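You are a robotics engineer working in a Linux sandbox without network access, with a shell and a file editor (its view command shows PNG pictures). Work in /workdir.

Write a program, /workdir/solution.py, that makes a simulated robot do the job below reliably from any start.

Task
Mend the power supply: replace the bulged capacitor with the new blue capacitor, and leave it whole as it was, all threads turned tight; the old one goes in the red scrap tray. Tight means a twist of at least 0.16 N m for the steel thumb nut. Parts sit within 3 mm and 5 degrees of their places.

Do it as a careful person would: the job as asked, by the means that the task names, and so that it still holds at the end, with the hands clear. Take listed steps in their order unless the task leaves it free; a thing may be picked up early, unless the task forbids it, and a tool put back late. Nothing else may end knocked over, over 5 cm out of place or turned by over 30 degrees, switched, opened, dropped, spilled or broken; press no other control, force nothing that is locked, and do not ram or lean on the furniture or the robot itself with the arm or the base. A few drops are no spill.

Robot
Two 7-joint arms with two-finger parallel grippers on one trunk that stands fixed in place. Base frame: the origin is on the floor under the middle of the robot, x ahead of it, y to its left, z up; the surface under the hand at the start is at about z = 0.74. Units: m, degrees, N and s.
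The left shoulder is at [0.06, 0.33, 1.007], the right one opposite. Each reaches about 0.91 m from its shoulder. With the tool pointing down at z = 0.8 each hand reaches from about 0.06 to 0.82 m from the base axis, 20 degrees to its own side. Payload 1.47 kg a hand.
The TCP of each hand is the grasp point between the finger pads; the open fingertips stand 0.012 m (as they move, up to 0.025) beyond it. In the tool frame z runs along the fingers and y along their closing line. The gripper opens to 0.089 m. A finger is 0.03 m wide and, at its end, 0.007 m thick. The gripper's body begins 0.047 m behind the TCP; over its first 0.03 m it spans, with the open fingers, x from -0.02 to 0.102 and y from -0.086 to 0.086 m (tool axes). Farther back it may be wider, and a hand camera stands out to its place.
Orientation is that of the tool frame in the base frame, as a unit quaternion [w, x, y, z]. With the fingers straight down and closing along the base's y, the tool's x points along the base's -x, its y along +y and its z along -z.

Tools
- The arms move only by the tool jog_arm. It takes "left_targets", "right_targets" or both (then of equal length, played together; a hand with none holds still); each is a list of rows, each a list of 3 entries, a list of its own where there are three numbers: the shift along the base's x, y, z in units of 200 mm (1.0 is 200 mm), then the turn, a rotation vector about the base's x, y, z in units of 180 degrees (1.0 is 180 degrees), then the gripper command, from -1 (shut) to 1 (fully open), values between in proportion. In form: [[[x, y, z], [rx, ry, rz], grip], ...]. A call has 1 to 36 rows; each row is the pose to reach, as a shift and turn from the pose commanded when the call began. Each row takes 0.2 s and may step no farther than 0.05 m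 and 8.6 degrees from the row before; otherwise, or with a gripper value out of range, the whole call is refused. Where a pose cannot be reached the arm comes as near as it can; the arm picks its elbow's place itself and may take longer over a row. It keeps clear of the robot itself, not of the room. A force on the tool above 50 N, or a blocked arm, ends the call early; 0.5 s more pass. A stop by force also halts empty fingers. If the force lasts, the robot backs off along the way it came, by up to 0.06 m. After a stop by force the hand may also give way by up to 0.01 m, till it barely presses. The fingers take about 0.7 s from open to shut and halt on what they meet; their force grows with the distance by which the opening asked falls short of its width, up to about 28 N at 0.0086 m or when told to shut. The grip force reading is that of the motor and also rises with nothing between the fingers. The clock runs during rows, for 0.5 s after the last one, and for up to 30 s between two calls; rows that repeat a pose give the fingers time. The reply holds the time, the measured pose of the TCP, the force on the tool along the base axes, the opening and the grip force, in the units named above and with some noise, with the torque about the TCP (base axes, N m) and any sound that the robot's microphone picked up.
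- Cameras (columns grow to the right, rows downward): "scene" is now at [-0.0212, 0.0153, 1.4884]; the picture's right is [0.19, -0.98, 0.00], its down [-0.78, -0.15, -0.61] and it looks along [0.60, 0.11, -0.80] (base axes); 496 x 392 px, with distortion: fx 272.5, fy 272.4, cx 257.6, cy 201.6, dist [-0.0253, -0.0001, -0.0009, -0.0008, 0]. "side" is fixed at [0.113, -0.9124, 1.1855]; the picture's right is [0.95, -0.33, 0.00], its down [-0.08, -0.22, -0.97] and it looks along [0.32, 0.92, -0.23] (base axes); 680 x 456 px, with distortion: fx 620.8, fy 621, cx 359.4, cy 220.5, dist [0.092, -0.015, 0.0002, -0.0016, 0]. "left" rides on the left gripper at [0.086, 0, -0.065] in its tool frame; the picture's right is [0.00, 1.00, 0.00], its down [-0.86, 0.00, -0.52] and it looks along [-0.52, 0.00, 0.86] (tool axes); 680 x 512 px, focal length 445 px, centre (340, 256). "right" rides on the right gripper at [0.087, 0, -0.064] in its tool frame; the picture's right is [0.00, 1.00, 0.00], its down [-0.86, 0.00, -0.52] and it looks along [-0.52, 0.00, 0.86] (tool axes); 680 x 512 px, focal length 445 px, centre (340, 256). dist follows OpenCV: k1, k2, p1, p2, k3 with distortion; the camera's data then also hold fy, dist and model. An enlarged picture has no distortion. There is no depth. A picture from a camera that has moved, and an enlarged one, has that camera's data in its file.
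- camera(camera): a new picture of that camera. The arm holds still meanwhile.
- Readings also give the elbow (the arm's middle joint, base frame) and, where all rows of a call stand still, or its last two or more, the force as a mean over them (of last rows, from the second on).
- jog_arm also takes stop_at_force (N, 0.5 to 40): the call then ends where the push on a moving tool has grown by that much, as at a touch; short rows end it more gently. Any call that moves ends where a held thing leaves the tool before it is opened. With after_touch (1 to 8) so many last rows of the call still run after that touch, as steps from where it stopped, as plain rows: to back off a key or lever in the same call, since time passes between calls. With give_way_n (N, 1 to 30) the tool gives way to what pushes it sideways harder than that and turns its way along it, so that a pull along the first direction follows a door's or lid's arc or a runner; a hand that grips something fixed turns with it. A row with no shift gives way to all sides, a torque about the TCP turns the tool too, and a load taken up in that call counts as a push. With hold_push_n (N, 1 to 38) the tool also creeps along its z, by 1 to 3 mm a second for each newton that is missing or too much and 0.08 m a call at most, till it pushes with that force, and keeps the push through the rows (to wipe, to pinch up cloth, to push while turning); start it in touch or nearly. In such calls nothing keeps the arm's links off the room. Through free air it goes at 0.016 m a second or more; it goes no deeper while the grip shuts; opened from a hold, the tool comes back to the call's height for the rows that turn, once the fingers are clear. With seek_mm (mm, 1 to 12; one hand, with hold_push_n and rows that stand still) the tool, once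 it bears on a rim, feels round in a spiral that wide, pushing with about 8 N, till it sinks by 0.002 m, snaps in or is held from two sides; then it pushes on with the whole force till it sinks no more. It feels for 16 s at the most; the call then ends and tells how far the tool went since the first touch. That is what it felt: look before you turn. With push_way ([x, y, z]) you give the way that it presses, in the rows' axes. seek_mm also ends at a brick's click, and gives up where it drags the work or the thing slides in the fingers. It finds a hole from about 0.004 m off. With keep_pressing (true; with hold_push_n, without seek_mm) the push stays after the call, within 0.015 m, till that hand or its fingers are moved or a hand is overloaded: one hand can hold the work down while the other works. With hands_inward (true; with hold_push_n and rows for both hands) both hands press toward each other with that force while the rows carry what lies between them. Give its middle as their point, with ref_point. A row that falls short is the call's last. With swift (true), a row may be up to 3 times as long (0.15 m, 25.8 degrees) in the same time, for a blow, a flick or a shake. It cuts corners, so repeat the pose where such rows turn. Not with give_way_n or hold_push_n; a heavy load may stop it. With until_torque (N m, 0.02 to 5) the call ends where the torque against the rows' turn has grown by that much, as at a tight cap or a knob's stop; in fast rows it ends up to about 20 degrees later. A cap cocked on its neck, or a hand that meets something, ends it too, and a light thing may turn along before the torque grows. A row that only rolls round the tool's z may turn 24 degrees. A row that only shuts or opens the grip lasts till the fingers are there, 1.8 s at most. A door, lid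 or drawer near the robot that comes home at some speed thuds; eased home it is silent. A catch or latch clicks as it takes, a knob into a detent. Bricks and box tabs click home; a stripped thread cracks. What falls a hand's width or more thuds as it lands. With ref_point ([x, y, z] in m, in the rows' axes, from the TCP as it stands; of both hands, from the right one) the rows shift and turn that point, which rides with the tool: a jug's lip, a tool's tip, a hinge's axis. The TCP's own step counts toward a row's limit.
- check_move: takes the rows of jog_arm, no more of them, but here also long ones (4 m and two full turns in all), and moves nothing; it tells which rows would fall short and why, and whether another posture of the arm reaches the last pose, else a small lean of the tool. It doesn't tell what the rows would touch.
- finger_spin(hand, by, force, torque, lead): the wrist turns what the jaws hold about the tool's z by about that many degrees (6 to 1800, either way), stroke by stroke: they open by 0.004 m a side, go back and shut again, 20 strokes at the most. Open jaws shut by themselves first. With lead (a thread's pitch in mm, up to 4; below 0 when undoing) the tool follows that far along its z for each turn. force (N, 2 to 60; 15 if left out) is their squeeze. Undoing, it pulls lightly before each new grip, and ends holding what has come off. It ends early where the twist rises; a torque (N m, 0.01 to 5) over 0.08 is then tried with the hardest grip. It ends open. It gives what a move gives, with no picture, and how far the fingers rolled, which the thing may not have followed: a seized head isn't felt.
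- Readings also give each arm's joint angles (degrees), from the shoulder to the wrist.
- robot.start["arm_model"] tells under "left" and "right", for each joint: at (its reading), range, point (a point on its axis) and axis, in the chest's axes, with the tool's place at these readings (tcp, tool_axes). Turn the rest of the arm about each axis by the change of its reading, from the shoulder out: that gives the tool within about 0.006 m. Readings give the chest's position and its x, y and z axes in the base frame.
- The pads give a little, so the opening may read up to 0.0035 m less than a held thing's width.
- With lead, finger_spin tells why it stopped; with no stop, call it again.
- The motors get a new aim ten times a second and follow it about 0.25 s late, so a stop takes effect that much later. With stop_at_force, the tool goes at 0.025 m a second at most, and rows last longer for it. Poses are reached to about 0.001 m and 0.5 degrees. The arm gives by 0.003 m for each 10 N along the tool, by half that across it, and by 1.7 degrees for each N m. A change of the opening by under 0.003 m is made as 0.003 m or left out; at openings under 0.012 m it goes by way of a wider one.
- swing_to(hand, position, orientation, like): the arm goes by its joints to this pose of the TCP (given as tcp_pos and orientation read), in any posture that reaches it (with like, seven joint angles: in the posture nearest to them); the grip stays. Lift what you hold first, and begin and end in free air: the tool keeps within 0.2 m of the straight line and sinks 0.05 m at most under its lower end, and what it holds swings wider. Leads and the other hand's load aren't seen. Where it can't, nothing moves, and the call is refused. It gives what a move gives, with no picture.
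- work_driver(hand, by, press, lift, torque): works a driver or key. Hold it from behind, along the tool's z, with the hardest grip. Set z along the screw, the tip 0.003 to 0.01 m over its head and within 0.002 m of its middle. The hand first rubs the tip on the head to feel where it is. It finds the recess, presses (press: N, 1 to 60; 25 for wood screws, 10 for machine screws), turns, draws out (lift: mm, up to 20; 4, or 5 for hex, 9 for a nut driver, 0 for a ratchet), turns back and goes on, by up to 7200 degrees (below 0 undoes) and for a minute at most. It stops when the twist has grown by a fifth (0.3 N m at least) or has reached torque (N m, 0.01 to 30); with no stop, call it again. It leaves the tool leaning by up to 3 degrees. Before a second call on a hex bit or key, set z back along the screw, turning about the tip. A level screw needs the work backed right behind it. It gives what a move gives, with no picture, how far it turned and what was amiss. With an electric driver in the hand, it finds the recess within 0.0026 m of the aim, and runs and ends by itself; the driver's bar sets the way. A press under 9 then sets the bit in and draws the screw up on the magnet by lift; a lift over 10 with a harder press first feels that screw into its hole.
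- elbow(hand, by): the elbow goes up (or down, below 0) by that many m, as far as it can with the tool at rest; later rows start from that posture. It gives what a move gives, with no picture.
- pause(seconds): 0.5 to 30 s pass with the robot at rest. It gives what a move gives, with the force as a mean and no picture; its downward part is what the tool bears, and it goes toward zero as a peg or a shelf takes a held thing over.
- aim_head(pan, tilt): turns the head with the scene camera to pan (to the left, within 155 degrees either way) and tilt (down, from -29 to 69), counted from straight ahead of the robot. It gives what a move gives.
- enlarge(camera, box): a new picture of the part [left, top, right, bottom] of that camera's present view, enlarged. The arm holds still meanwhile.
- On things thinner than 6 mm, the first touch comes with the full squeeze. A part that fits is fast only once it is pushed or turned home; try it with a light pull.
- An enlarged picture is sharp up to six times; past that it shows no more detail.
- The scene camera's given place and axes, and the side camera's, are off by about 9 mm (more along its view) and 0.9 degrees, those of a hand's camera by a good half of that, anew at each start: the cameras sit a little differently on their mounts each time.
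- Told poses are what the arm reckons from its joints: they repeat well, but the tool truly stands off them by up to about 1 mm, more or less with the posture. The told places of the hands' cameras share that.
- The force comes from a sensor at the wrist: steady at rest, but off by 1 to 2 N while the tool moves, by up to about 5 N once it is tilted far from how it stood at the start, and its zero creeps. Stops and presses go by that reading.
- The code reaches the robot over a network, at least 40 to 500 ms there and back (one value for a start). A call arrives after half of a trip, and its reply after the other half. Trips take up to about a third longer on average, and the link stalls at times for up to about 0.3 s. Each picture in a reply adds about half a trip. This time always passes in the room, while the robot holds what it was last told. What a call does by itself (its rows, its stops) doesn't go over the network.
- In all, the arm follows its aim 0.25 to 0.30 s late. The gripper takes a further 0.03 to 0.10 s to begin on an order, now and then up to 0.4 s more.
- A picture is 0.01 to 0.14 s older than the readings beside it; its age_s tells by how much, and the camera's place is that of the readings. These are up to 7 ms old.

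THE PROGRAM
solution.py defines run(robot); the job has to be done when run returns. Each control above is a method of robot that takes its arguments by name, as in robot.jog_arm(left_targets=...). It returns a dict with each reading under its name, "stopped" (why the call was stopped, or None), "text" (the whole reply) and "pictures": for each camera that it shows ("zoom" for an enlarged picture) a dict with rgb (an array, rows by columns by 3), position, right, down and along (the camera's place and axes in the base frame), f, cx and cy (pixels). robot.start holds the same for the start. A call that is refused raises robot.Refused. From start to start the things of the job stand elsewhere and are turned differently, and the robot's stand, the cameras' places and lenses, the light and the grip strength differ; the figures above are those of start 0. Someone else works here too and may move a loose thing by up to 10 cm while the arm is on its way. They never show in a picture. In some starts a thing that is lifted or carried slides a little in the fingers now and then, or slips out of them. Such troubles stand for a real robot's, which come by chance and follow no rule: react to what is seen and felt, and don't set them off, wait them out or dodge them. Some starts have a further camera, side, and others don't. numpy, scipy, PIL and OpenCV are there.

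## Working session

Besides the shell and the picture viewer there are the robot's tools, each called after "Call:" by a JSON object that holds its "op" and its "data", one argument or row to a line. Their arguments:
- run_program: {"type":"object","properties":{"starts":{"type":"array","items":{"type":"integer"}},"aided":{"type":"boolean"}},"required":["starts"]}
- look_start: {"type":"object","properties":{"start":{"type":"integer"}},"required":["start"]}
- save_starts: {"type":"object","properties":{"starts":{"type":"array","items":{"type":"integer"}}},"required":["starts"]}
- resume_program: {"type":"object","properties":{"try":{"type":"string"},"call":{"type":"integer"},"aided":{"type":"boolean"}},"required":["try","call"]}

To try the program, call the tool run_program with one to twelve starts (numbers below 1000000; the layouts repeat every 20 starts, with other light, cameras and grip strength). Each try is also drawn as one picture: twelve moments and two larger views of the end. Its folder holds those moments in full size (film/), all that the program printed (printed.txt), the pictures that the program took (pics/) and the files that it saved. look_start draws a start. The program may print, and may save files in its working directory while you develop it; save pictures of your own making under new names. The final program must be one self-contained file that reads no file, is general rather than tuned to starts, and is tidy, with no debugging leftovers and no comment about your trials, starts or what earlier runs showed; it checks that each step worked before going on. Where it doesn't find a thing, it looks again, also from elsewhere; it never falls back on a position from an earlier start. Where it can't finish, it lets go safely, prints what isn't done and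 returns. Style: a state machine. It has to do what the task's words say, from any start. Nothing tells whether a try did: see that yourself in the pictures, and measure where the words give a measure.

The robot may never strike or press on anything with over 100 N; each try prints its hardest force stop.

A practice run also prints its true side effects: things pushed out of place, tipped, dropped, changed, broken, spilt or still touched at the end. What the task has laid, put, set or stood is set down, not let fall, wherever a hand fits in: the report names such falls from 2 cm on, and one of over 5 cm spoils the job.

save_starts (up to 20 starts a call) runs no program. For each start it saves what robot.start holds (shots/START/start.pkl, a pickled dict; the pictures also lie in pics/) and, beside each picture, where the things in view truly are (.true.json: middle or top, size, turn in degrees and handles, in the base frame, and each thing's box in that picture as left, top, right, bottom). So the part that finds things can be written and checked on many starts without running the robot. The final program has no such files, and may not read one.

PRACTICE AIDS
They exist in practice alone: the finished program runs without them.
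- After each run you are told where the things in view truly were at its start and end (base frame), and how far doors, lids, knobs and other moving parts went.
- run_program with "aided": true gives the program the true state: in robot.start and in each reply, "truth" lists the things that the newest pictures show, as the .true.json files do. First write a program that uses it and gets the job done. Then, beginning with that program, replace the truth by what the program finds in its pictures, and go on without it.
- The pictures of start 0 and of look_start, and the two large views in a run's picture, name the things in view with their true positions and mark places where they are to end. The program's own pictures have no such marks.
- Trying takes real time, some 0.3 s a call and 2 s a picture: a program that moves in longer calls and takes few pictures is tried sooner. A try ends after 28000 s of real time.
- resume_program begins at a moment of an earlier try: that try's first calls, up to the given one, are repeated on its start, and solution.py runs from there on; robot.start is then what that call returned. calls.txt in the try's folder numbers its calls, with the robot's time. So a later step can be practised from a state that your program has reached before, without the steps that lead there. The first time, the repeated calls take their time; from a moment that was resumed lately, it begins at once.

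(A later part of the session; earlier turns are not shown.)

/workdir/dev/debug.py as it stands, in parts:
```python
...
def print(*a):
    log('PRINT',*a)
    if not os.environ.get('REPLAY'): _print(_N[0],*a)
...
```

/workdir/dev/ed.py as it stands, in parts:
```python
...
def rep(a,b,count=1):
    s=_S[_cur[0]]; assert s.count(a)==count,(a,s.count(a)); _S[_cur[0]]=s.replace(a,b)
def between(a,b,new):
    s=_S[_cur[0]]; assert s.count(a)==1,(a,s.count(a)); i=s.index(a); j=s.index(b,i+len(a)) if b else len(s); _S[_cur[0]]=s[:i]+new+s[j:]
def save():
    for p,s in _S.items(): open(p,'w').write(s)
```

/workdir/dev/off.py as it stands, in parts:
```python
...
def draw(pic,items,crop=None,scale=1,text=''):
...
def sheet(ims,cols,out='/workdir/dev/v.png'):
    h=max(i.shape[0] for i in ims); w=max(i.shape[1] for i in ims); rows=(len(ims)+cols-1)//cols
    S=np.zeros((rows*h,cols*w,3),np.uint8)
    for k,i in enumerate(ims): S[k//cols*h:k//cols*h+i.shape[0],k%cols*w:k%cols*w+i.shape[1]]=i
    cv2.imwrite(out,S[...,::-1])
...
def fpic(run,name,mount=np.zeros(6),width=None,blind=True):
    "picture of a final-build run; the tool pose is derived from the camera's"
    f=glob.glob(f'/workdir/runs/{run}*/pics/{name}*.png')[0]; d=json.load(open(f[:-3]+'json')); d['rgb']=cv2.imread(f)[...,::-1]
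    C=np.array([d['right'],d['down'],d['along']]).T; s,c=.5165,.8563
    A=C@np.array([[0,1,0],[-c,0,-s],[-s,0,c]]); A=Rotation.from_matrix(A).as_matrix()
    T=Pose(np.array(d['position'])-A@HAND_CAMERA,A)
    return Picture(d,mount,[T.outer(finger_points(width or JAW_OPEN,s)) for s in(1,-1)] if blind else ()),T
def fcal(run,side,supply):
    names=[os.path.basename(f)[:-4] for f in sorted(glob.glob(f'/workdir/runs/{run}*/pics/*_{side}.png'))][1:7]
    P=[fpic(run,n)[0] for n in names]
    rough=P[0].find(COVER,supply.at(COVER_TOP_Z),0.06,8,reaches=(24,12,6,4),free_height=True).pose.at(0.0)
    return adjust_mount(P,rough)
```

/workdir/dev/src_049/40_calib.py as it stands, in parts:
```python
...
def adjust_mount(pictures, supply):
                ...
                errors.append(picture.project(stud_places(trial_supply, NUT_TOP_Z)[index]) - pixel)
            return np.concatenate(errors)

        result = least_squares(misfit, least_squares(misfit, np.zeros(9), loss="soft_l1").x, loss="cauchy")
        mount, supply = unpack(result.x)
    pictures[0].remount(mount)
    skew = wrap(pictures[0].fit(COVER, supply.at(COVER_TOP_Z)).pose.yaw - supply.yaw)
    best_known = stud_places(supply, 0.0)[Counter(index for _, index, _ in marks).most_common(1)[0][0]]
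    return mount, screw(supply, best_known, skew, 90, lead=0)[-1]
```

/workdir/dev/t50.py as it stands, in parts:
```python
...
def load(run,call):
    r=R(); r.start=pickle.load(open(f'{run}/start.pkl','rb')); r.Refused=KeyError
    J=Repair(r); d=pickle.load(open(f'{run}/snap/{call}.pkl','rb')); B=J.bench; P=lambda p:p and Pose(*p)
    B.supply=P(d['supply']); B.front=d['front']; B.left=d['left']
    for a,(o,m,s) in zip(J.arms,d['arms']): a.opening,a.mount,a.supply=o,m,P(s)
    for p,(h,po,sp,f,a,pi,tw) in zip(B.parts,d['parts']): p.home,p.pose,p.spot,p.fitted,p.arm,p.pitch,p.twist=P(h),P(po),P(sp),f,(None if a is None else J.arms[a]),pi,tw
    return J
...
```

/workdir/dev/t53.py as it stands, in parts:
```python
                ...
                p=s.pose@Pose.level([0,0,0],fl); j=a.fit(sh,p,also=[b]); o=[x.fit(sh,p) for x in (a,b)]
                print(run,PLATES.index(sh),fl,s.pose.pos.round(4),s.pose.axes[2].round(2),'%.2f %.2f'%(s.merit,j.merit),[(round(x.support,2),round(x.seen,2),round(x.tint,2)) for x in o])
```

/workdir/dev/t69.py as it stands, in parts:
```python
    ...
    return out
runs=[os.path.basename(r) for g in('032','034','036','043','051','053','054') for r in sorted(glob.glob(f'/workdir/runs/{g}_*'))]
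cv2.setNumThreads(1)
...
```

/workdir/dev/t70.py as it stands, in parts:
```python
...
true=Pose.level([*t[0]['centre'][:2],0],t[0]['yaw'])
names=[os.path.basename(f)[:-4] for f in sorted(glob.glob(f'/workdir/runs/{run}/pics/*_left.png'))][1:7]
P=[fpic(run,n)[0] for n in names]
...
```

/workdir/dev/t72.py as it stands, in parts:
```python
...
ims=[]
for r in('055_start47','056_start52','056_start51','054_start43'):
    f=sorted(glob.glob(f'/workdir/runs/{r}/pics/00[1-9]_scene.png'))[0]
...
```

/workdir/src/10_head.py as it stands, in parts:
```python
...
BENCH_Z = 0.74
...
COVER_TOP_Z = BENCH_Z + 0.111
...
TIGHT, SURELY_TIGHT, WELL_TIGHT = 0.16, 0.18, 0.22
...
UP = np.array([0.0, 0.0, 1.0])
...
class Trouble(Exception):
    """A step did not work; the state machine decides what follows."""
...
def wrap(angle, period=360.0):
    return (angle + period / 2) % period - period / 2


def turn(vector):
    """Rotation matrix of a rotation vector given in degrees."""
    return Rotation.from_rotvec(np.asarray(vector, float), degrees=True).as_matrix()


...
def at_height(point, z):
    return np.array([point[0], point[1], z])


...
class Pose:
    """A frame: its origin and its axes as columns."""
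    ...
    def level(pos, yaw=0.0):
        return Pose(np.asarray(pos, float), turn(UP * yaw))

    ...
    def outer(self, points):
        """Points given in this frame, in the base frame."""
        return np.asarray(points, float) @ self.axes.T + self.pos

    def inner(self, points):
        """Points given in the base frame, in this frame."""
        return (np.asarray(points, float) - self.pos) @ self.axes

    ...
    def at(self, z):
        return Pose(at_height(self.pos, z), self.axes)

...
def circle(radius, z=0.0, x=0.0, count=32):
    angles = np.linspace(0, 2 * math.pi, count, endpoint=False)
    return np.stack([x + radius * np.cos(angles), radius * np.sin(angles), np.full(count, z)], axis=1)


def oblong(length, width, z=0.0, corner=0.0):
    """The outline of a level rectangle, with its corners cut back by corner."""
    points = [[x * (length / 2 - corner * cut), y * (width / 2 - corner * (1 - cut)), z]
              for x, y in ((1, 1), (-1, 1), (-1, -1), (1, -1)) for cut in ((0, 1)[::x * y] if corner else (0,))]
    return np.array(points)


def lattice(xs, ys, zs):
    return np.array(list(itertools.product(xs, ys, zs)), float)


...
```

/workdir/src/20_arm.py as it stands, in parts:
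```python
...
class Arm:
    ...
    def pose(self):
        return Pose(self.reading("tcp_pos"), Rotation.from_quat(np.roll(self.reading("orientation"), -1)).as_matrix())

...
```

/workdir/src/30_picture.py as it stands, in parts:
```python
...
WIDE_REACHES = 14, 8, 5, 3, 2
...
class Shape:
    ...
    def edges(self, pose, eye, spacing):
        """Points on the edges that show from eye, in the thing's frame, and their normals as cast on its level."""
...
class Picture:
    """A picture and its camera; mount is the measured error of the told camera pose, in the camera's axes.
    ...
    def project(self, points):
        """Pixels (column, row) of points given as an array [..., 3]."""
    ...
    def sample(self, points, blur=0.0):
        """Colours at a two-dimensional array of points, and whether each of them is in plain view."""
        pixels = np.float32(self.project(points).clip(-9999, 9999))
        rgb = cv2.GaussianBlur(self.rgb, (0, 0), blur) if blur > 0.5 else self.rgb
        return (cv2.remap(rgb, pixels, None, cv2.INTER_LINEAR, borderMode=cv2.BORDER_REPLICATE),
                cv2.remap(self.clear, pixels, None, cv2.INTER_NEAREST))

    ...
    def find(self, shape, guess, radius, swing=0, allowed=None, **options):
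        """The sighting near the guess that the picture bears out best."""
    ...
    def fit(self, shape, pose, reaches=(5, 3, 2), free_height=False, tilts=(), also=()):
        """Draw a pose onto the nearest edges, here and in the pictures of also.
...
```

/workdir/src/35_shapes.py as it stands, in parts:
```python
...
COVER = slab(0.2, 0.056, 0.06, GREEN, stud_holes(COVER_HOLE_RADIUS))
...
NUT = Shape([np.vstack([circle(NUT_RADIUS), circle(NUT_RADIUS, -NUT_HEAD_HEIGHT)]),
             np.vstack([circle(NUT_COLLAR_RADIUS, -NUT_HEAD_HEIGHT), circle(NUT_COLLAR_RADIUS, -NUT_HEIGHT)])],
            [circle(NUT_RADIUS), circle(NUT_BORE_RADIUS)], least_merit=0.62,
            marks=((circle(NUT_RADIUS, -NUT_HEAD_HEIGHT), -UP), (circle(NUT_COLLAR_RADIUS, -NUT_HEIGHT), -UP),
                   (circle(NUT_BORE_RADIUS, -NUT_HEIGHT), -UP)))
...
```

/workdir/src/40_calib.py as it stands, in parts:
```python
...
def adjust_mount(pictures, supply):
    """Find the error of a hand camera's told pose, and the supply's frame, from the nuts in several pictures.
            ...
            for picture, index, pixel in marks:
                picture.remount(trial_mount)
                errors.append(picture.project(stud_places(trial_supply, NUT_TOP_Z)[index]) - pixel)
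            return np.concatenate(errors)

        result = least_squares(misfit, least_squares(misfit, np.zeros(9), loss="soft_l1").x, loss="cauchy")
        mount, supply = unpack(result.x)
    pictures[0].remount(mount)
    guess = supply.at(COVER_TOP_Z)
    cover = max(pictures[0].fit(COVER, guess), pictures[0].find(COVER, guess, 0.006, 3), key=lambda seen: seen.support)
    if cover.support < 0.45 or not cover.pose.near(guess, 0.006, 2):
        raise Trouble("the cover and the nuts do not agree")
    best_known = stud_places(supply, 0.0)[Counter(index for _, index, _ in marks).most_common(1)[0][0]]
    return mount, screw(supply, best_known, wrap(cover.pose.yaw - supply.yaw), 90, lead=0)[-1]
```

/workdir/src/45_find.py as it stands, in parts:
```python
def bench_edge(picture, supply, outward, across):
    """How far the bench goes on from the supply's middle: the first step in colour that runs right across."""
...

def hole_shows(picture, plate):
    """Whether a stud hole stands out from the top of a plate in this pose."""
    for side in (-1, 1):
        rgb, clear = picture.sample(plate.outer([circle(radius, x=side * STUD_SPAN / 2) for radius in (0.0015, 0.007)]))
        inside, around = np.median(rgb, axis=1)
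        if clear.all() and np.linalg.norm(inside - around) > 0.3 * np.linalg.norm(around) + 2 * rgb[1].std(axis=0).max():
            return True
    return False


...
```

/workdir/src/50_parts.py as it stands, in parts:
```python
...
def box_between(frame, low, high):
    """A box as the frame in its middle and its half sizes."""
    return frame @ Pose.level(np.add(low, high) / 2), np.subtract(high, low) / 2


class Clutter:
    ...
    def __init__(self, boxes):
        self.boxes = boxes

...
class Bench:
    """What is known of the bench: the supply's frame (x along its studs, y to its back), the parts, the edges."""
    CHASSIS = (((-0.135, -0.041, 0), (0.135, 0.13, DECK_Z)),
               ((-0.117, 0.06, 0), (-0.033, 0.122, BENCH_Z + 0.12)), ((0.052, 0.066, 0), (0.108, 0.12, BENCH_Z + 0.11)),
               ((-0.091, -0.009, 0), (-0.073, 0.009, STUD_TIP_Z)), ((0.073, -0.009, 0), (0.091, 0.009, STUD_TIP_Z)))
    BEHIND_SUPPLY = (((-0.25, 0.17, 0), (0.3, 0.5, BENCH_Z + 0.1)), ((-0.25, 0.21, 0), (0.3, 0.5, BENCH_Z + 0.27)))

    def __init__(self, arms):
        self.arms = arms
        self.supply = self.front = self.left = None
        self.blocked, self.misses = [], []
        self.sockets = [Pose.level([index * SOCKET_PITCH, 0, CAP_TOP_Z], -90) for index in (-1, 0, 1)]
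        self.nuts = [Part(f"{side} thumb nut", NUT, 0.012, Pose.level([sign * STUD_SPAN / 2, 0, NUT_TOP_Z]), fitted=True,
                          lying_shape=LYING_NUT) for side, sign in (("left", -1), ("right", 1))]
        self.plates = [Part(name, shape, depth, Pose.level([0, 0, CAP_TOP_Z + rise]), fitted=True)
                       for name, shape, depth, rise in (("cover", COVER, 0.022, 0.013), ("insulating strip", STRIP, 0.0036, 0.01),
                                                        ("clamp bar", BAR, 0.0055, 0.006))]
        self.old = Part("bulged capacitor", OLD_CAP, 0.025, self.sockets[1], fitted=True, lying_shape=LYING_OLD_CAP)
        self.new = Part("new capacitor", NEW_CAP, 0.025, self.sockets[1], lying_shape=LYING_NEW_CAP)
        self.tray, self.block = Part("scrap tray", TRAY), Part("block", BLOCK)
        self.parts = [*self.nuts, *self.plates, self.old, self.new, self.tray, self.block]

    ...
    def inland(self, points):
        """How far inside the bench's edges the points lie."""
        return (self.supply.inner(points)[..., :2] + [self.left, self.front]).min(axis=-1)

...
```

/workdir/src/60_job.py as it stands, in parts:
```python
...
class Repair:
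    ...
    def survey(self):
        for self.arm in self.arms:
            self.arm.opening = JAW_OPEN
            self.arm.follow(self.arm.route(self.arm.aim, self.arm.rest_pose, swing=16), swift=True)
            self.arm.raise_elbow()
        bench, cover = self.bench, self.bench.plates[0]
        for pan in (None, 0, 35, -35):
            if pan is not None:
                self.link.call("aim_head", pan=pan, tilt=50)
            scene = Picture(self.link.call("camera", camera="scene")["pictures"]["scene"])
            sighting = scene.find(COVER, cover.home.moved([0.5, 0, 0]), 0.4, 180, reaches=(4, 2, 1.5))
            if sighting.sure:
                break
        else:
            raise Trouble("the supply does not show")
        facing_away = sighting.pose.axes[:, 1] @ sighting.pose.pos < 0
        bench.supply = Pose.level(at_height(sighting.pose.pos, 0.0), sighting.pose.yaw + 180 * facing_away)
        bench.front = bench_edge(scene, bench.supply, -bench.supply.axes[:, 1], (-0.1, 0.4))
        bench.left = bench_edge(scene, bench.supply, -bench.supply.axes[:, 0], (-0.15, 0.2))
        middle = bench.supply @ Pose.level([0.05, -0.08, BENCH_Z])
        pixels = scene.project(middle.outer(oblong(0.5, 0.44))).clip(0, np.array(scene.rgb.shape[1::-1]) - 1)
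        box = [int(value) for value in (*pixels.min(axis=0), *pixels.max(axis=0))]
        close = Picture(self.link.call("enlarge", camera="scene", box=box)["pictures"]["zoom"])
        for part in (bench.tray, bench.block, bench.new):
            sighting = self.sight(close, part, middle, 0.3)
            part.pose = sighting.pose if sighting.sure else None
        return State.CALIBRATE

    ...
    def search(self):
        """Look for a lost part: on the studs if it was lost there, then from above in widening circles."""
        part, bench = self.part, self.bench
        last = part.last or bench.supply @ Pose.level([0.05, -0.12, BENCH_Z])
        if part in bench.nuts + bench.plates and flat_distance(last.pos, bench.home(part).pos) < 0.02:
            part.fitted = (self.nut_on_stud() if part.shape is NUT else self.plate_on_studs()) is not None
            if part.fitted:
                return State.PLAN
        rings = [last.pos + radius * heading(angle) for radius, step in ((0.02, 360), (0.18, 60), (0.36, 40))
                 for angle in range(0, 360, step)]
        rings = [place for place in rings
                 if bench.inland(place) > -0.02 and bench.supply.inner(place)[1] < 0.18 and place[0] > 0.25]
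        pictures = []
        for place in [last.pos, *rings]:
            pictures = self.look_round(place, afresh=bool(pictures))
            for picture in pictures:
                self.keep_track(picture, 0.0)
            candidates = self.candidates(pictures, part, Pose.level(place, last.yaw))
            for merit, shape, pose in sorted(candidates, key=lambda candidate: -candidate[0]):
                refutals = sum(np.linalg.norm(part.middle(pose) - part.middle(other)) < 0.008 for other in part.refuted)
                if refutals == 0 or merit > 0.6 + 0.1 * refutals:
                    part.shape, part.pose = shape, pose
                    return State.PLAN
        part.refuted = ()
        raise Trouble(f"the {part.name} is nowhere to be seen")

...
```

View /workdir/dev/v.png

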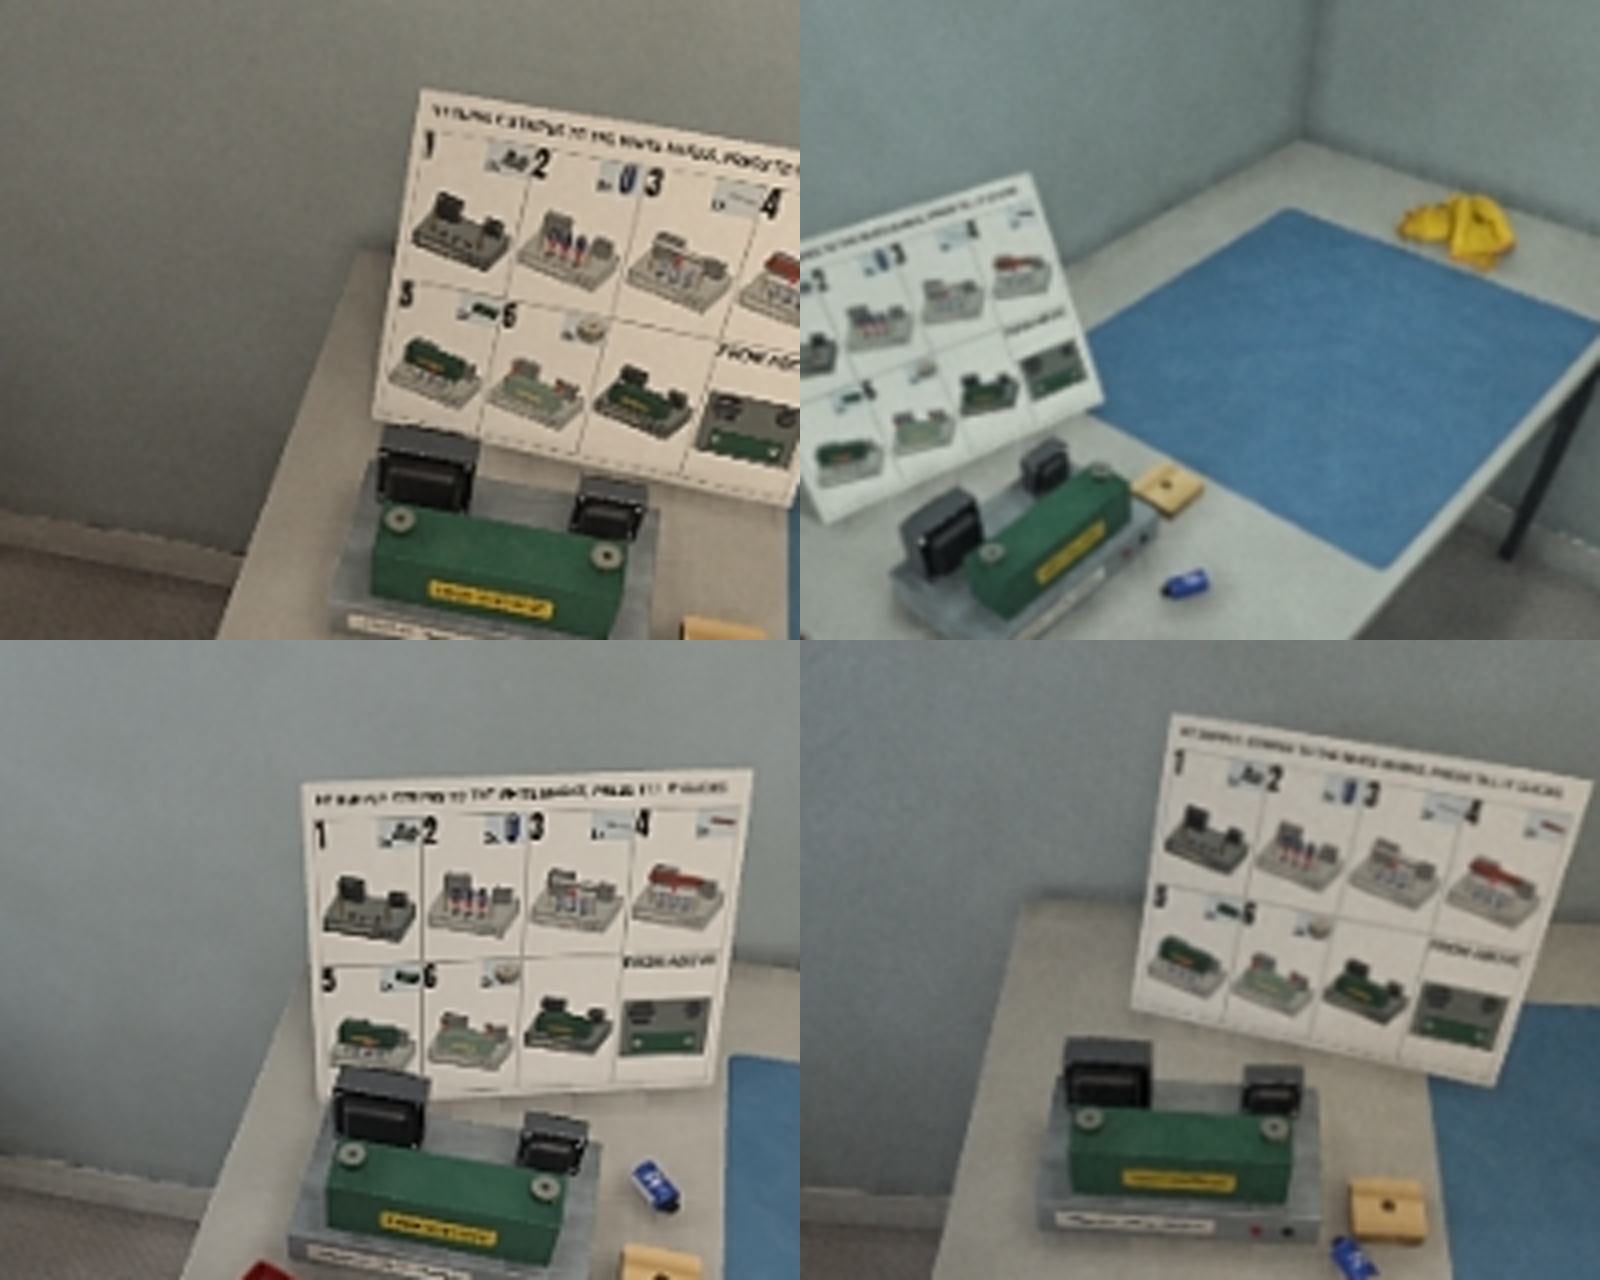

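```bash
cd /workdir/dev && cat > t73.py <<'E'
from off import *
data={'056_start51':([(303,782),(753,769),(712,1085),(319,1103)],(0,640)),'054_start43':([(1172,713),(1593,781),(1495,1087),(1130,1008)],(800,640))}
for r,(c,o) in data.items():
    f=sorted(glob.glob(f'/workdir/runs/{r}/pics/00[1-9]_scene.png'))[0]; dd=json.load(open(f[:-3]+'json')); dd['rgb']=cv2.imread(f)[...,::-1]; pic=Picture(dd)
    px=(np.array(c)-o+.5)/4-.5+[170,40]
    def pts(v):
        x,y,yaw,w,run,h=v
        return Pose.level([x,y,BENCH_Z],yaw).outer([[-w/2,run,h],[w/2,run,h],[w/2,0,0],[-w/2,0,0]])
    s=least_squares(lambda v:(pic.project(pts(v))-px).ravel(),[.75,0,-90,.4,.1,.25])
    print(r,s.x,'len %.3f lean %.1f'%(np.hypot(*s.x[4:]),np.degrees(np.arctan2(*s.x[4:]))),np.abs(s.fun).max())
E
python3 t73.py; grep -n "BEHIND_SUPPLY\|0\.18\|bench.block\|self.block" ../src/*.py; sed -n 400,440p ../src/50_parts.py
```

```text
056_start51 [  0.7356   0.0024 -73.8378   0.4269   0.1523   0.2638] len 0.305 lean 30.0 0.03203801874329315
054_start43 [   0.8226   -0.1306 -104.599     0.4388    0.1588    0.2697] len 0.313 lean 30.5 0.04102534518688117
../src/10_head.py:32:TIGHT, SURELY_TIGHT, WELL_TIGHT = 0.16, 0.18, 0.22
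../src/35_shapes.py:25:BAR = slab(0.184, 0.028, 0.006, None, stud_holes(HOLE_RADIUS))
../src/50_parts.py:200:    BEHIND_SUPPLY = (((-0.25, 0.17, 0), (0.3, 0.5, BENCH_Z + 0.1)), ((-0.25, 0.21, 0), (0.3, 0.5, BENCH_Z + 0.27)))
../src/50_parts.py:205:        self.blocked, self.misses = [], []
../src/50_parts.py:214:        self.tray, self.block = Part("scrap tray", TRAY), Part("block", BLOCK)
../src/50_parts.py:215:        self.parts = [*self.nuts, *self.plates, self.old, self.new, self.tray, self.block]
../src/50_parts.py:218:        boxes = [box_between(self.supply, low, high) for low, high in self.CHASSIS + self.BEHIND_SUPPLY]
../src/50_parts.py:443:            return [*self.blocked,
../src/60_job.py:298:        again = 0.008 * bool(self.bench.blocked)
../src/60_job.py:300:        self.bench.blocked.append(self.part.box(spot))
../src/60_job.py:306:        self.bench.blocked.pop()
../src/60_job.py:349:        for part in (bench.tray, bench.block, bench.new):
../src/60_job.py:376:            for part in (bench.tray, bench.block, bench.new):
../src/60_job.py:425:        rings = [last.pos + radius * heading(angle) for radius, step in ((0.02, 360), (0.18, 60), (0.36, 40))
../src/60_job.py:428:                 if bench.inland(place) > -0.02 and bench.supply.inner(place)[1] < 0.18 and place[0] > 0.25]
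../src/60_job.py:445:        place, self.bump, self.bench.blocked = self.bump.pos, None, []
../src/60_job.py:670:        picture = self.look_at(tray.pose.pos, BENCH_Z + 0.18)
../src/60_job.py:810:        if arm.pose.pos[2] < BENCH_Z + 0.18:
                costs = (1.5 * np.maximum(ample - gaps, 0) / ample + 2 * np.linalg.norm(places - self.supply.pos, axis=1)
                         + 4 * np.maximum(stretch - 0.58, 0) + roll_off)
            else:
                costs = -40 * (points @ pull).min(axis=1)
            options += [(cost, place, yaw) for cost, place in zip(costs[gaps > room], places[gaps > room])]
        least, best = math.inf, None
        for cost, place, yaw in sorted(options, key=lambda option: option[0]):
            if cost >= least - 0.1:
                break
            for flip in (0, 180):
                spot = part.resting(place, yaw + flip, tilt)
                if tilt and self.margins(spot.outer(part.points), clutter) < room:
                    continue
                total = cost + self.spot_cost(part, arm, hold, spot, clutter, room, least - 0.1 - cost)
                if total < least:
                    least, best = total, spot
        return best

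    def home_grip(self, part):
        return min(self.home_grips(part), key=lambda option: option[0])[1]

    def lifting_grip(self, plate):
        """On the studs there is room to grip a thin plate deep; for the bar it lies between the capacitors."""
        grip = self.home_grip(plate)
        return Grip(grip.yaw, slide=0.021 if plate.shape is BAR else grip.slide, deeper=0.008 * (plate.shape is not COVER))

    def book_spots(self):
        """Plan where the plates will lie while they are off."""
        for pull in [None, *(heading(self.supply.yaw + angle) for angle in (0, 180, 90, -90, 45, -45, 135, -135))]:
            booked = []
            for plate in self.plates:
                home = self.home(plate)
                hold = home.inverse() @ plate.tool_pose(home, self.lifting_grip(plate))
                plate.spot = self.free_spot(plate, plate.arm, hold, self.clutter(self.new, booked=booked), pull=pull)
                booked += [plate.box(plate.spot)] if plate.spot else []
            if len(booked) == len(self.plates):
                return

    def parking_spot(self, part, arm, hold, tilt):
        """Where to set the part down: its booked spot if that is still free, else one that spares the other bookings."""
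        def spared(margin):
```

```bash
cd /workdir/dev && cat > t74.py <<'E'
from off import *
run='056_start52'
true=Pose.level([.658,.042,0],-45)
names=[os.path.basename(f)[:-4] for f in sorted(glob.glob(f'/workdir/runs/{run}/pics/*_left.png'))]
m,s=fcal(run,'right',true); print(m,s.pos,s.yaw)
ims=[]
orig=Picture.find
def spy(self,shape,guess,*a,**k):
    r=orig(self,shape,guess,*a,**k)
    if shape is COVER:
        f=self.fit(COVER,guess)
        print('guess',true.inner(guess.pos),'%.2f'%guess.yaw,'res',true.inner(r.pose.pos),'%.2f %.2f'%(r.pose.yaw,r.support),'plain',true.inner(f.pose.pos),'%.2f %.2f'%(f.pose.yaw,f.support))
        ims.append(draw(self,[(COVER,r.pose)],text='found'))
    if shape is NUT: print('   nut',true.inner(r.pose.pos),'%.2f %.2f'%(r.merit,r.seen))
    return r
Picture.find=spy
for a in(1,7):
    P=[fpic(run,n)[0] for n in names[a:a+6]]
    c=P[0].find(COVER,s.at(COVER_TOP_Z),0.06,8,reaches=(24,12,6,4),free_height=True)
    try: print(adjust_mount(P,c.pose.at(0.))[0])
    except Trouble as e: print(e)
sheet(ims,2)
E
python3 t74.py
```

```text
[-0.0004 -0.0061 -0.0028  0.7768 -0.3919 -0.2128] [0.6585 0.0426 0.    ] -45.00004228535595
guess [-0.0001  0.0008  0.851 ] -45.00 res [-0.0076 -0.0062  0.8509] -45.29 0.81 plain [0.0041 0.0016 0.851 ] -45.38 0.29
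   nut [-0.0772 -0.0058  0.8661] 0.90 1.00
   nut [ 0.0859 -0.0066  0.8683] 1.00 0.62
   nut [-0.0889 -0.0045  0.8652] 0.90 1.00
   nut [-0.0831 -0.0076  0.8664] 0.90 1.00
   nut [-0.0769 -0.0045  0.8658] 0.81 1.00
   nut [-0.0764  0.0024  0.8662] 0.87 0.98
   nut [-0.0824  0.0061  0.8659] 0.93 1.00
   nut [-0.0813 -0.0007  0.8664] 0.89 1.00
   nut [ 0.0814 -0.001   0.8672] 1.00 0.62
   nut [-0.0829 -0.0015  0.8648] 0.90 1.00
   nut [-0.0825 -0.0007  0.8654] 0.89 1.00
   nut [-0.0825 -0.0007  0.8653] 0.81 1.00
   nut [-0.0826 -0.0007  0.8651] 0.87 0.98
   nut [-0.083  -0.0006  0.8656] 0.93 1.00
guess [-0.0007 -0.0012  0.851 ] -45.29 res [-0.0122 -0.0009  0.851 ] -45.08 0.81 plain [-0.0005 -0.0009  0.851 ] -45.08 0.69
the cover and the nuts do not agree
guess [-0.0001  0.0008  0.851 ] -45.00 res [-0.007  -0.0063  0.8508] -45.29 0.81 plain [-0.0023  0.0007  0.851 ] -44.68 0.21
   nut [-0.0771 -0.0059  0.866 ] 0.89 1.00
   nut [ 0.0859 -0.0067  0.8683] 1.00 0.66
   nut [-0.0886 -0.0044  0.8659] 0.89 1.00
   nut [-0.083  -0.0075  0.8664] 0.87 1.00
   nut [-0.077  -0.0043  0.8659] 0.83 1.00
   nut [-0.0767  0.0025  0.8664] 0.90 0.91
   nut [-0.0827  0.0058  0.8663] 0.93 1.00
   nut [-0.0813 -0.0008  0.8664] 0.90 1.00
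   nut [ 0.0813 -0.001   0.8669] 1.00 0.66
   nut [-0.0828 -0.0014  0.8654] 0.89 1.00
   nut [-0.0827 -0.0007  0.8651] 0.85 1.00
   nut [-0.0826 -0.0008  0.8652] 0.83 1.00
   nut [-0.0827 -0.0007  0.8652] 0.90 0.89
   nut [-0.083  -0.0007  0.8657] 0.93 1.00
guess [-0.0007 -0.0012  0.851 ] -45.29 res [-0.0005 -0.0008  0.851 ] -45.06 0.72 plain [-0.0005 -0.0008  0.851 ] -45.06 0.72
[-0.0053  0.0019  0.0029 -0.4894 -0.0199 -0.2497]
```

View /workdir/dev/v.png

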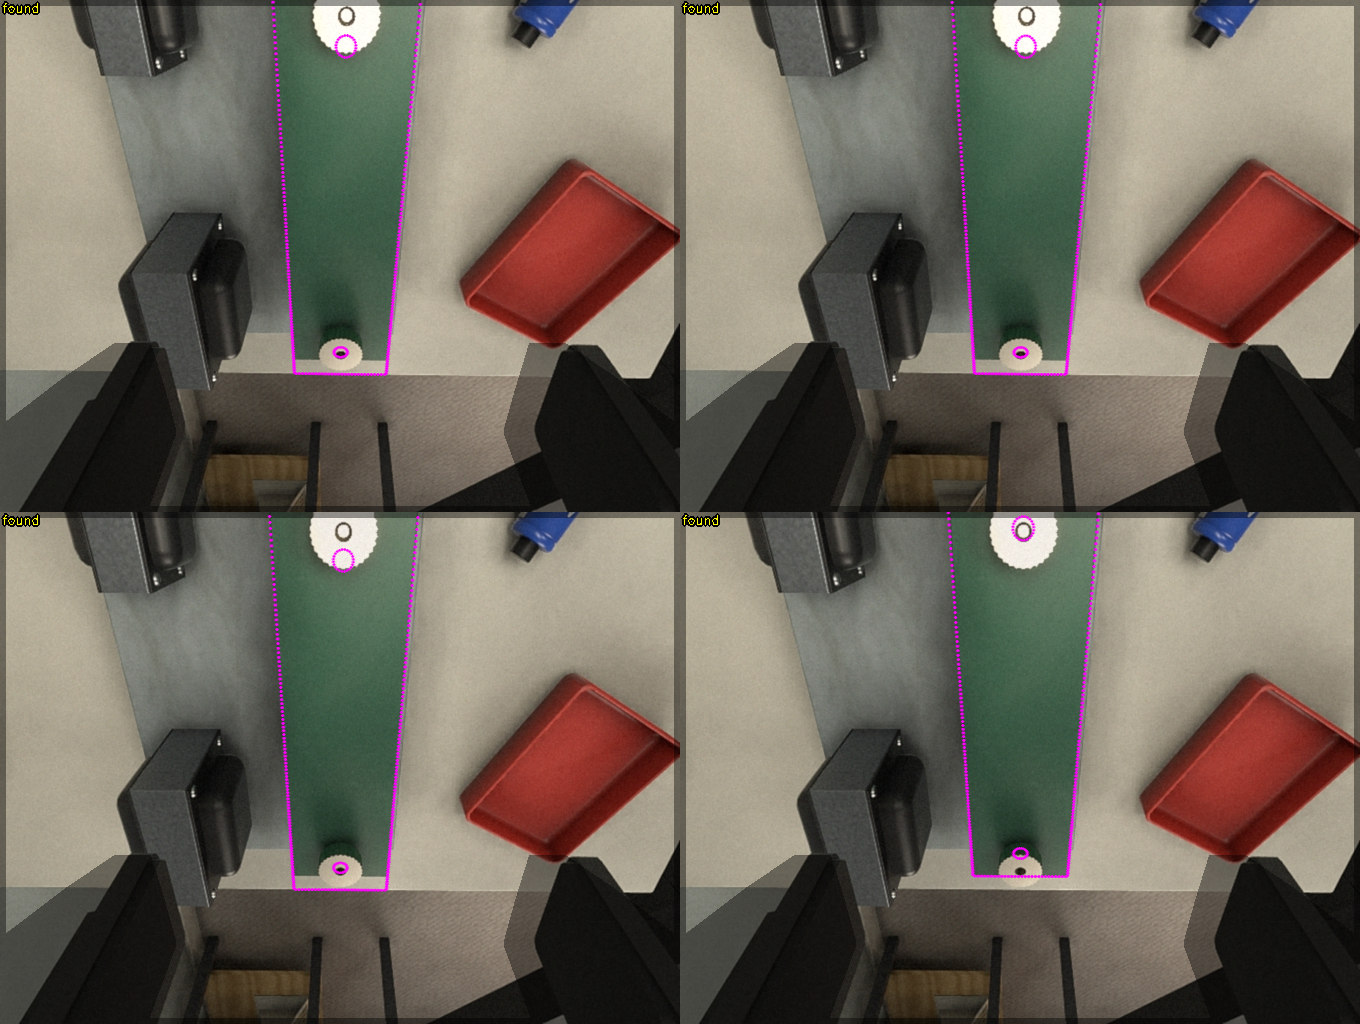

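```bash
cd /workdir && sed -n 1,175p src/10_head.py
```

```text
"""Replace the bulged capacitor of the power supply and close the supply up again.

Lengths are in m, angles in degrees, places in the robot's base frame. The sizes below describe the parts
and the gripper; where things stand is always taken from the cameras.
"""
import itertools
import math
from collections import Counter
from contextlib import suppress
from dataclasses import dataclass, replace
from enum import Enum, auto

import cv2
import numpy as np
from scipy import ndimage
from scipy.optimize import least_squares
from scipy.spatial.transform import Rotation

BENCH_Z = 0.74
TRAY_FLOOR_Z = BENCH_Z + 0.004
DECK_Z = BENCH_Z + 0.051
CAP_TOP_Z = BENCH_Z + 0.098
COVER_TOP_Z = BENCH_Z + 0.111
STUD_TIP_Z = BENCH_Z + 0.120
NUT_TOP_Z = BENCH_Z + 0.125
STUD_SPAN, SOCKET_PITCH = 0.164, 0.046
HOLE_RADIUS, COVER_HOLE_RADIUS = 0.0035, 0.004
CAP_RADIUS, CAP_LENGTH, CAP_DISC_RADIUS = 0.0135, 0.054, 0.0104
PLUG_RADIUS, PLUG_LENGTH = 0.0065, 0.010
NUT_RADIUS, NUT_HEIGHT, NUT_BORE_RADIUS, THREAD_PITCH = 0.01176, 0.014, 0.003, 0.001
NUT_HEAD_HEIGHT, NUT_COLLAR_RADIUS = 0.01, 0.007
TIGHT, SURELY_TIGHT, WELL_TIGHT = 0.16, 0.18, 0.22

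JAW_OPEN = 0.0888
HOVER, ELBOW_ROOM = 0.065, 0.05
HAND_CAMERA = np.array([0.086, 0.0, -0.065])
UP = np.array([0.0, 0.0, 1.0])
UPRIGHT, LYING, UPTURNED = 0, 90, 180
LEANING = 45, 135
PAST_BALANCE = 62


class Trouble(Exception):
    """A step did not work; the state machine decides what follows."""


FAILURES = Trouble, ValueError, IndexError, ArithmeticError, cv2.error  # the last four: a picture that nothing can be fitted to


# ---------------------------------------------------------------- geometry

def heading(angle):
    return np.array([math.cos(math.radians(angle)), math.sin(math.radians(angle)), 0.0])


def bearing(vector):
    return math.degrees(math.atan2(vector[1], vector[0]))


def wrap(angle, period=360.0):
    return (angle + period / 2) % period - period / 2


def turn(vector):
    """Rotation matrix of a rotation vector given in degrees."""
    return Rotation.from_rotvec(np.asarray(vector, float), degrees=True).as_matrix()


def turn_between(start, end):
    """Rotation vector in degrees that takes one set of axes to another."""
    return Rotation.from_matrix(end @ start.T).as_rotvec(degrees=True)


def at_height(point, z):
    return np.array([point[0], point[1], z])


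def flat_distance(a, b):
    return math.hypot(a[0] - b[0], a[1] - b[1])


@dataclass(frozen=True, eq=False)
class Pose:
    """A frame: its origin and its axes as columns."""
    pos: np.ndarray
    axes: np.ndarray

    @staticmethod
    def level(pos, yaw=0.0):
        return Pose(np.asarray(pos, float), turn(UP * yaw))

    @property
    def yaw(self):
        return bearing(self.axes[:, 0])

    def outer(self, points):
        """Points given in this frame, in the base frame."""
        return np.asarray(points, float) @ self.axes.T + self.pos

    def inner(self, points):
        """Points given in the base frame, in this frame."""
        return (np.asarray(points, float) - self.pos) @ self.axes

    def __matmul__(self, other):
        return Pose(self.outer(other.pos), self.axes @ other.axes)

    def inverse(self):
        return Pose(self.inner(np.zeros(3)), self.axes.T)

    def moved(self, shift=(0, 0, 0), rotation=(0, 0, 0)):
        return Pose(self.pos + shift, turn(rotation) @ self.axes)

    def at(self, z):
        return Pose(at_height(self.pos, z), self.axes)

    def near(self, other, distance, angle):
        return np.linalg.norm(self.pos - other.pos) < distance and np.linalg.norm(turn_between(self.axes, other.axes)) < angle


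def line(start, end, step):
    """Poses after start, straight to a point."""
    count = math.ceil(np.linalg.norm(end - start.pos) / step)
    return [start.moved((end - start.pos) * t) for t in np.linspace(0, 1, count + 1)[1:]]


def ground_track(corners, count):
    """Evenly spaced points on the floor under a line through corners."""
    stations = np.cumsum([0, *map(flat_distance, corners, corners[1:])])
    steps = np.linspace(0, stations[-1], count)
    return np.stack([*(np.interp(steps, stations, np.array(corners)[:, axis]) for axis in (0, 1)), 0 * steps], axis=1)


def pace(chain, step, swing):
    """Rows along a dense chain of poses after its first: the level stretches thinned out, the climbs split up."""
    rows = chain[:1]
    for pose, after in zip(chain[1:], chain[2:] + [None]):
        if not (after and rows[-1].pos[2] == pose.pos[2] == after.pos[2] and after.near(rows[-1], step, swing)):
            rows += line(Pose(rows[-1].pos, pose.axes), pose.pos, step)[:-1] + [pose]
    return rows[1:]


def screw(start, centre, angle, swing, lead=THREAD_PITCH):
    """Poses from start round the vertical through centre, rising as on a right-hand thread."""
    angles = np.linspace(0, angle, math.ceil(abs(angle) / swing) + 1)
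    return [Pose(centre + turn(UP * a) @ (start.pos - centre) + UP * lead * a / 360, turn(UP * a) @ start.axes) for a in angles]


def tool_axes(yaw, pitch=0.0):
    """Fingers down with the camera behind them as seen along yaw; pitch lifts the camera."""
    return turn(UP * yaw) @ turn([0, pitch, 0]) @ np.diag([-1.0, 1.0, -1.0])


def split_axes(axes):
    """Split a tool orientation into a yaw and the lean (a level rotation vector) that follows it."""
    normal = np.cross(-UP, axes[:, 2])
    lean = normal / max(np.linalg.norm(normal), 1e-9) * math.degrees(math.acos(np.clip(-axes[2, 2], -1, 1)))
    return bearing(-(turn(-lean) @ axes)[:, 0]), lean


def circle(radius, z=0.0, x=0.0, count=32):
    angles = np.linspace(0, 2 * math.pi, count, endpoint=False)
    return np.stack([x + radius * np.cos(angles), radius * np.sin(angles), np.full(count, z)], axis=1)


def oblong(length, width, z=0.0, corner=0.0):
    """The outline of a level rectangle, with its corners cut back by corner."""
    points = [[x * (length / 2 - corner * cut), y * (width / 2 - corner * (1 - cut)), z]
              for x, y in ((1, 1), (-1, 1), (-1, -1), (1, -1)) for cut in ((0, 1)[::x * y] if corner else (0,))]
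    return np.array(points)


def lattice(xs, ys, zs):
    return np.array(list(itertools.product(xs, ys, zs)), float)
```

```bash
cd /workdir && PYTHONPATH=dev python3 - <<'E'
from ed import *
f('40')
between('    guess = supply.at(COVER_TOP_Z)\n','    best_known =','''    cover = pictures[0].fit(COVER, supply.at(COVER_TOP_Z), WIDE_REACHES[1:])
    skew = wrap(cover.pose.yaw - supply.yaw)
    if cover.support < 0.3 or abs(skew) > 2:
        raise Trouble("the cover and the nuts do not agree")
''')
rep('wrap(cover.pose.yaw - supply.yaw), 90, lead=0)','skew, 90, lead=0)')
save()
f('10')
rep('TIGHT, SURELY_TIGHT','LEAFLET_WIDTH, LEAFLET_LENGTH, LEAFLET_LEAN = 0.432, 0.305, 30\nTIGHT, SURELY_TIGHT')
save()
f('45')
rep('def hole_shows(','''def leaflet_foot(picture, supply):
    """The middle of the leaflet's foot in the supply's frame: where behind it a bright board stands out best."""
    def border(margin):
        corners = oblong(LEAFLET_WIDTH + 2 * margin, LEAFLET_LENGTH + 2 * margin) + [0, LEAFLET_LENGTH / 2, 0]
        return np.vstack(np.linspace(corners, np.roll(corners, 1, axis=0), 12)[1:-1]) @ turn([90 - LEAFLET_LEAN, 0, 0]).T

    places, options = lattice(np.arange(-0.12, 0.24, 0.007), np.arange(0.15, 0.38, 0.007), (BENCH_Z,)), []
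    for yaw in np.arange(-25, 26, 2):
        inside, outside = (picture.sample(supply.outer(places[:, None] + border(margin) @ turn(UP * yaw).T))[0].mean(axis=2)
                           for margin in (-0.005, 0.007))
        scores = np.log((inside + 8) / (outside + 8)).clip(-0.15, 0.15).mean(axis=1)
        options.append((scores.max(), Pose.level(at_height(places[scores.argmax()], 0.0), yaw)))
    return max(options, key=lambda option: option[0])[1]


def hole_shows(''')
save()
f('50')
between('    BEHIND_SUPPLY =','\n    def __init__(self, arms)','''    LEAFLET = tuple(((-LEAFLET_WIDTH / 2 - 0.012, low * math.tan(math.radians(LEAFLET_LEAN)) - 0.008, 0),
                     (LEAFLET_WIDTH / 2 + 0.012, 0.35, BENCH_Z + high))
                    for low, high in ((0, 0.03), (0.03, 0.08), (0.08, 0.16), (0.16, 0.27)))
''')
rep('self.supply = self.front = self.left = None','self.supply = self.leaflet = self.front = self.left = None')
rep('''for low, high in self.CHASSIS + self.BEHIND_SUPPLY]
''','''for low, high in self.CHASSIS]
        boxes += [box_between(self.supply @ self.leaflet, low, high) for low, high in self.LEAFLET]
''')
rep("(x along its studs, y to its back), the parts, the edges.","(x along its studs, y to its back), the parts, the leaflet, the edges.")
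save()
f('60')
rep('''        bench.front = bench_edge(''','''        bench.leaflet = leaflet_foot(scene, bench.supply)
        bench.front = bench_edge(''')
rep('''        rings = [place for place in rings
                 if bench.inland(place) > -0.02 and bench.supply.inner(place)[1] < 0.18 and place[0] > 0.25]''','''        rings = [place for place in rings
                 if bench.inland(place) > -0.02 and (bench.supply @ bench.leaflet).inner(place)[1] < 0 and place[0] > 0.25]''')
save()
E
sed -n 36,46p src/40_calib.py; grep -n "LEAFLET = " -B6 -A8 src/50_parts.py; awk 'length>130 {print FILENAME": "FNR}' src/*.py
cd dev; cat > t75.py <<'E'
from off import *
import multiprocessing as mp
def one(run):
    f=sorted(glob.glob(f'/workdir/runs/{run}/pics/00[1-9]_scene.png'))[0]; dd=json.load(open(f[:-3]+'json')); dd['rgb']=cv2.imread(f)[...,::-1]; pic=Picture(dd)
    s=pic.find(COVER,Pose.level([.5,0,COVER_TOP_Z]),.4,180,reaches=(4,2,1.5)).pose
    sup=Pose.level(at_height(s.pos,0),s.yaw+180*(s.axes[:,1]@s.pos<0))
    t=time.time(); L=leaflet_foot(pic,sup); t=time.time()-t
    W=sup@L; c=W.at(BENCH_Z).outer((oblong(LEAFLET_WIDTH,LEAFLET_LENGTH)+[0,LEAFLET_LENGTH/2,0])@turn([60,0,0]).T); px=pic.project(c)
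    o=np.round(px.mean(0)-[90,70]); im=cv2.warpAffine(np.ascontiguousarray(dd['rgb']),np.float32([[1,0,-o[0]],[0,1,-o[1]]]),(180,150))
    for p in px-o: cv2.circle(im,tuple(np.int32(np.round(p))),2,(255,0,255),-1)
    cv2.putText(im,run[-2:],(2,12),0,.4,(255,255,0),1)
    return im,'%s %.3f %.3f %d %.1fs'%(run[-2:],*L.pos[:2],L.yaw,t)
runs=[os.path.basename(r) for g in('032','034','036','043','051','053','054','055','056') for r in sorted(glob.glob(f'/workdir/runs/{g}_*'))]
cv2.setNumThreads(1)
with mp.Pool(2) as p: R=p.map(one,runs)
print(' | '.join(r[1] for r in R)); sheet([r[0] for r in R],10)
E
time OMP_NUM_THREADS=1 python3 t75.py
```

```text
        result = least_squares(misfit, least_squares(misfit, np.zeros(9), loss="soft_l1").x, loss="cauchy")
        mount, supply = unpack(result.x)
    pictures[0].remount(mount)
    cover = pictures[0].fit(COVER, supply.at(COVER_TOP_Z), WIDE_REACHES[1:])
    skew = wrap(cover.pose.yaw - supply.yaw)
    if cover.support < 0.3 or abs(skew) > 2:
        raise Trouble("the cover and the nuts do not agree")
    best_known = stud_places(supply, 0.0)[Counter(index for _, index, _ in marks).most_common(1)[0][0]]
    return mount, screw(supply, best_known, skew, 90, lead=0)[-1]
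194-
195-class Bench:
196-    """What is known of the bench: the supply's frame (x along its studs, y to its back), the parts, the leaflet, the edges."""
197-    CHASSIS = (((-0.135, -0.041, 0), (0.135, 0.13, DECK_Z)),
198-               ((-0.117, 0.06, 0), (-0.033, 0.122, BENCH_Z + 0.12)), ((0.052, 0.066, 0), (0.108, 0.12, BENCH_Z + 0.11)),
199-               ((-0.091, -0.009, 0), (-0.073, 0.009, STUD_TIP_Z)), ((0.073, -0.009, 0), (0.091, 0.009, STUD_TIP_Z)))
200:    LEAFLET = tuple(((-LEAFLET_WIDTH / 2 - 0.012, low * math.tan(math.radians(LEAFLET_LEAN)) - 0.008, 0),
201-                     (LEAFLET_WIDTH / 2 + 0.012, 0.35, BENCH_Z + high))
202-                    for low, high in ((0, 0.03), (0.03, 0.08), (0.08, 0.16), (0.16, 0.27)))
203-
204-    def __init__(self, arms):
205-        self.arms = arms
206-        self.supply = self.leaflet = self.front = self.left = None
207-        self.blocked, self.misses = [], []
208-        self.sockets = [Pose.level([index * SOCKET_PITCH, 0, CAP_TOP_Z], -90) for index in (-1, 0, 1)]
10 0.104 0.241 5 0.2s | 11 0.041 0.234 15 0.2s | 12 0.097 0.241 -13 0.2s | 13 0.090 0.227 -15 0.2s | t6 0.041 0.192 10 0.2s | t8 0.111 0.220 3 0.2s | t9 0.132 0.227 17 0.3s | 14 0.118 0.150 -3 0.2s | 15 0.111 0.213 13 0.2s | 16 0.020 0.234 -5 0.2s | 17 0.048 0.262 -3 0.2s | 18 0.097 0.220 7 0.2s | 19 0.041 0.213 7 0.2s | t2 0.111 0.199 -9 0.2s | t6 0.041 0.192 10 0.2s | 20 0.027 0.234 -5 0.2s | 21 0.125 0.227 -1 0.2s | 23 0.132 0.241 -13 0.2s | 22 0.111 0.199 -9 0.2s | 24 0.048 0.283 1 0.2s | 25 0.006 0.192 3 0.2s | 26 0.041 0.199 10 0.2s | 27 0.055 0.213 -3 0.2s | 28 0.111 0.234 1 0.2s | 29 0.139 0.213 21 0.2s | 30 0.111 0.241 7 0.2s | 31 0.041 0.234 15 0.2s | 32 0.097 0.248 -13 0.2s | 33 0.083 0.220 -17 0.2s | 34 0.132 0.192 -1 0.2s | 35 0.111 0.220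 13 0.2s | 36 0.006 0.185 -3 0.2s | 37 0.048 0.248 -5 0.2s | 38 0.104 0.220 9 0.2s | 39 0.041 0.206 7 0.2s | 40 0.034 0.227 -5 0.2s | 41 0.111 0.227 -3 0.2s | 42 0.118 0.213 -9 0.2s | 43 0.139 0.269 -13 0.2s | 44 0.034 0.283 1 0.2s | 45 0.006 0.192 5 0.2s | 46 0.034 0.199 9 0.2s | 47 0.062 0.213 -1 0.2s | 48 0.111 0.227 1 0.2s | 49 0.139 0.220 17 0.2s | 50 0.104 0.248 7 0.2s | 51 0.048 0.234 15 0.2s | 52 0.104 0.262 -15 0.2s | 53 0.097 0.206 -15 0.2s | 54 0.118 0.171 1 0.2s
real	0m47.875s
user	1m24.925s
sys	0m1.083s
```

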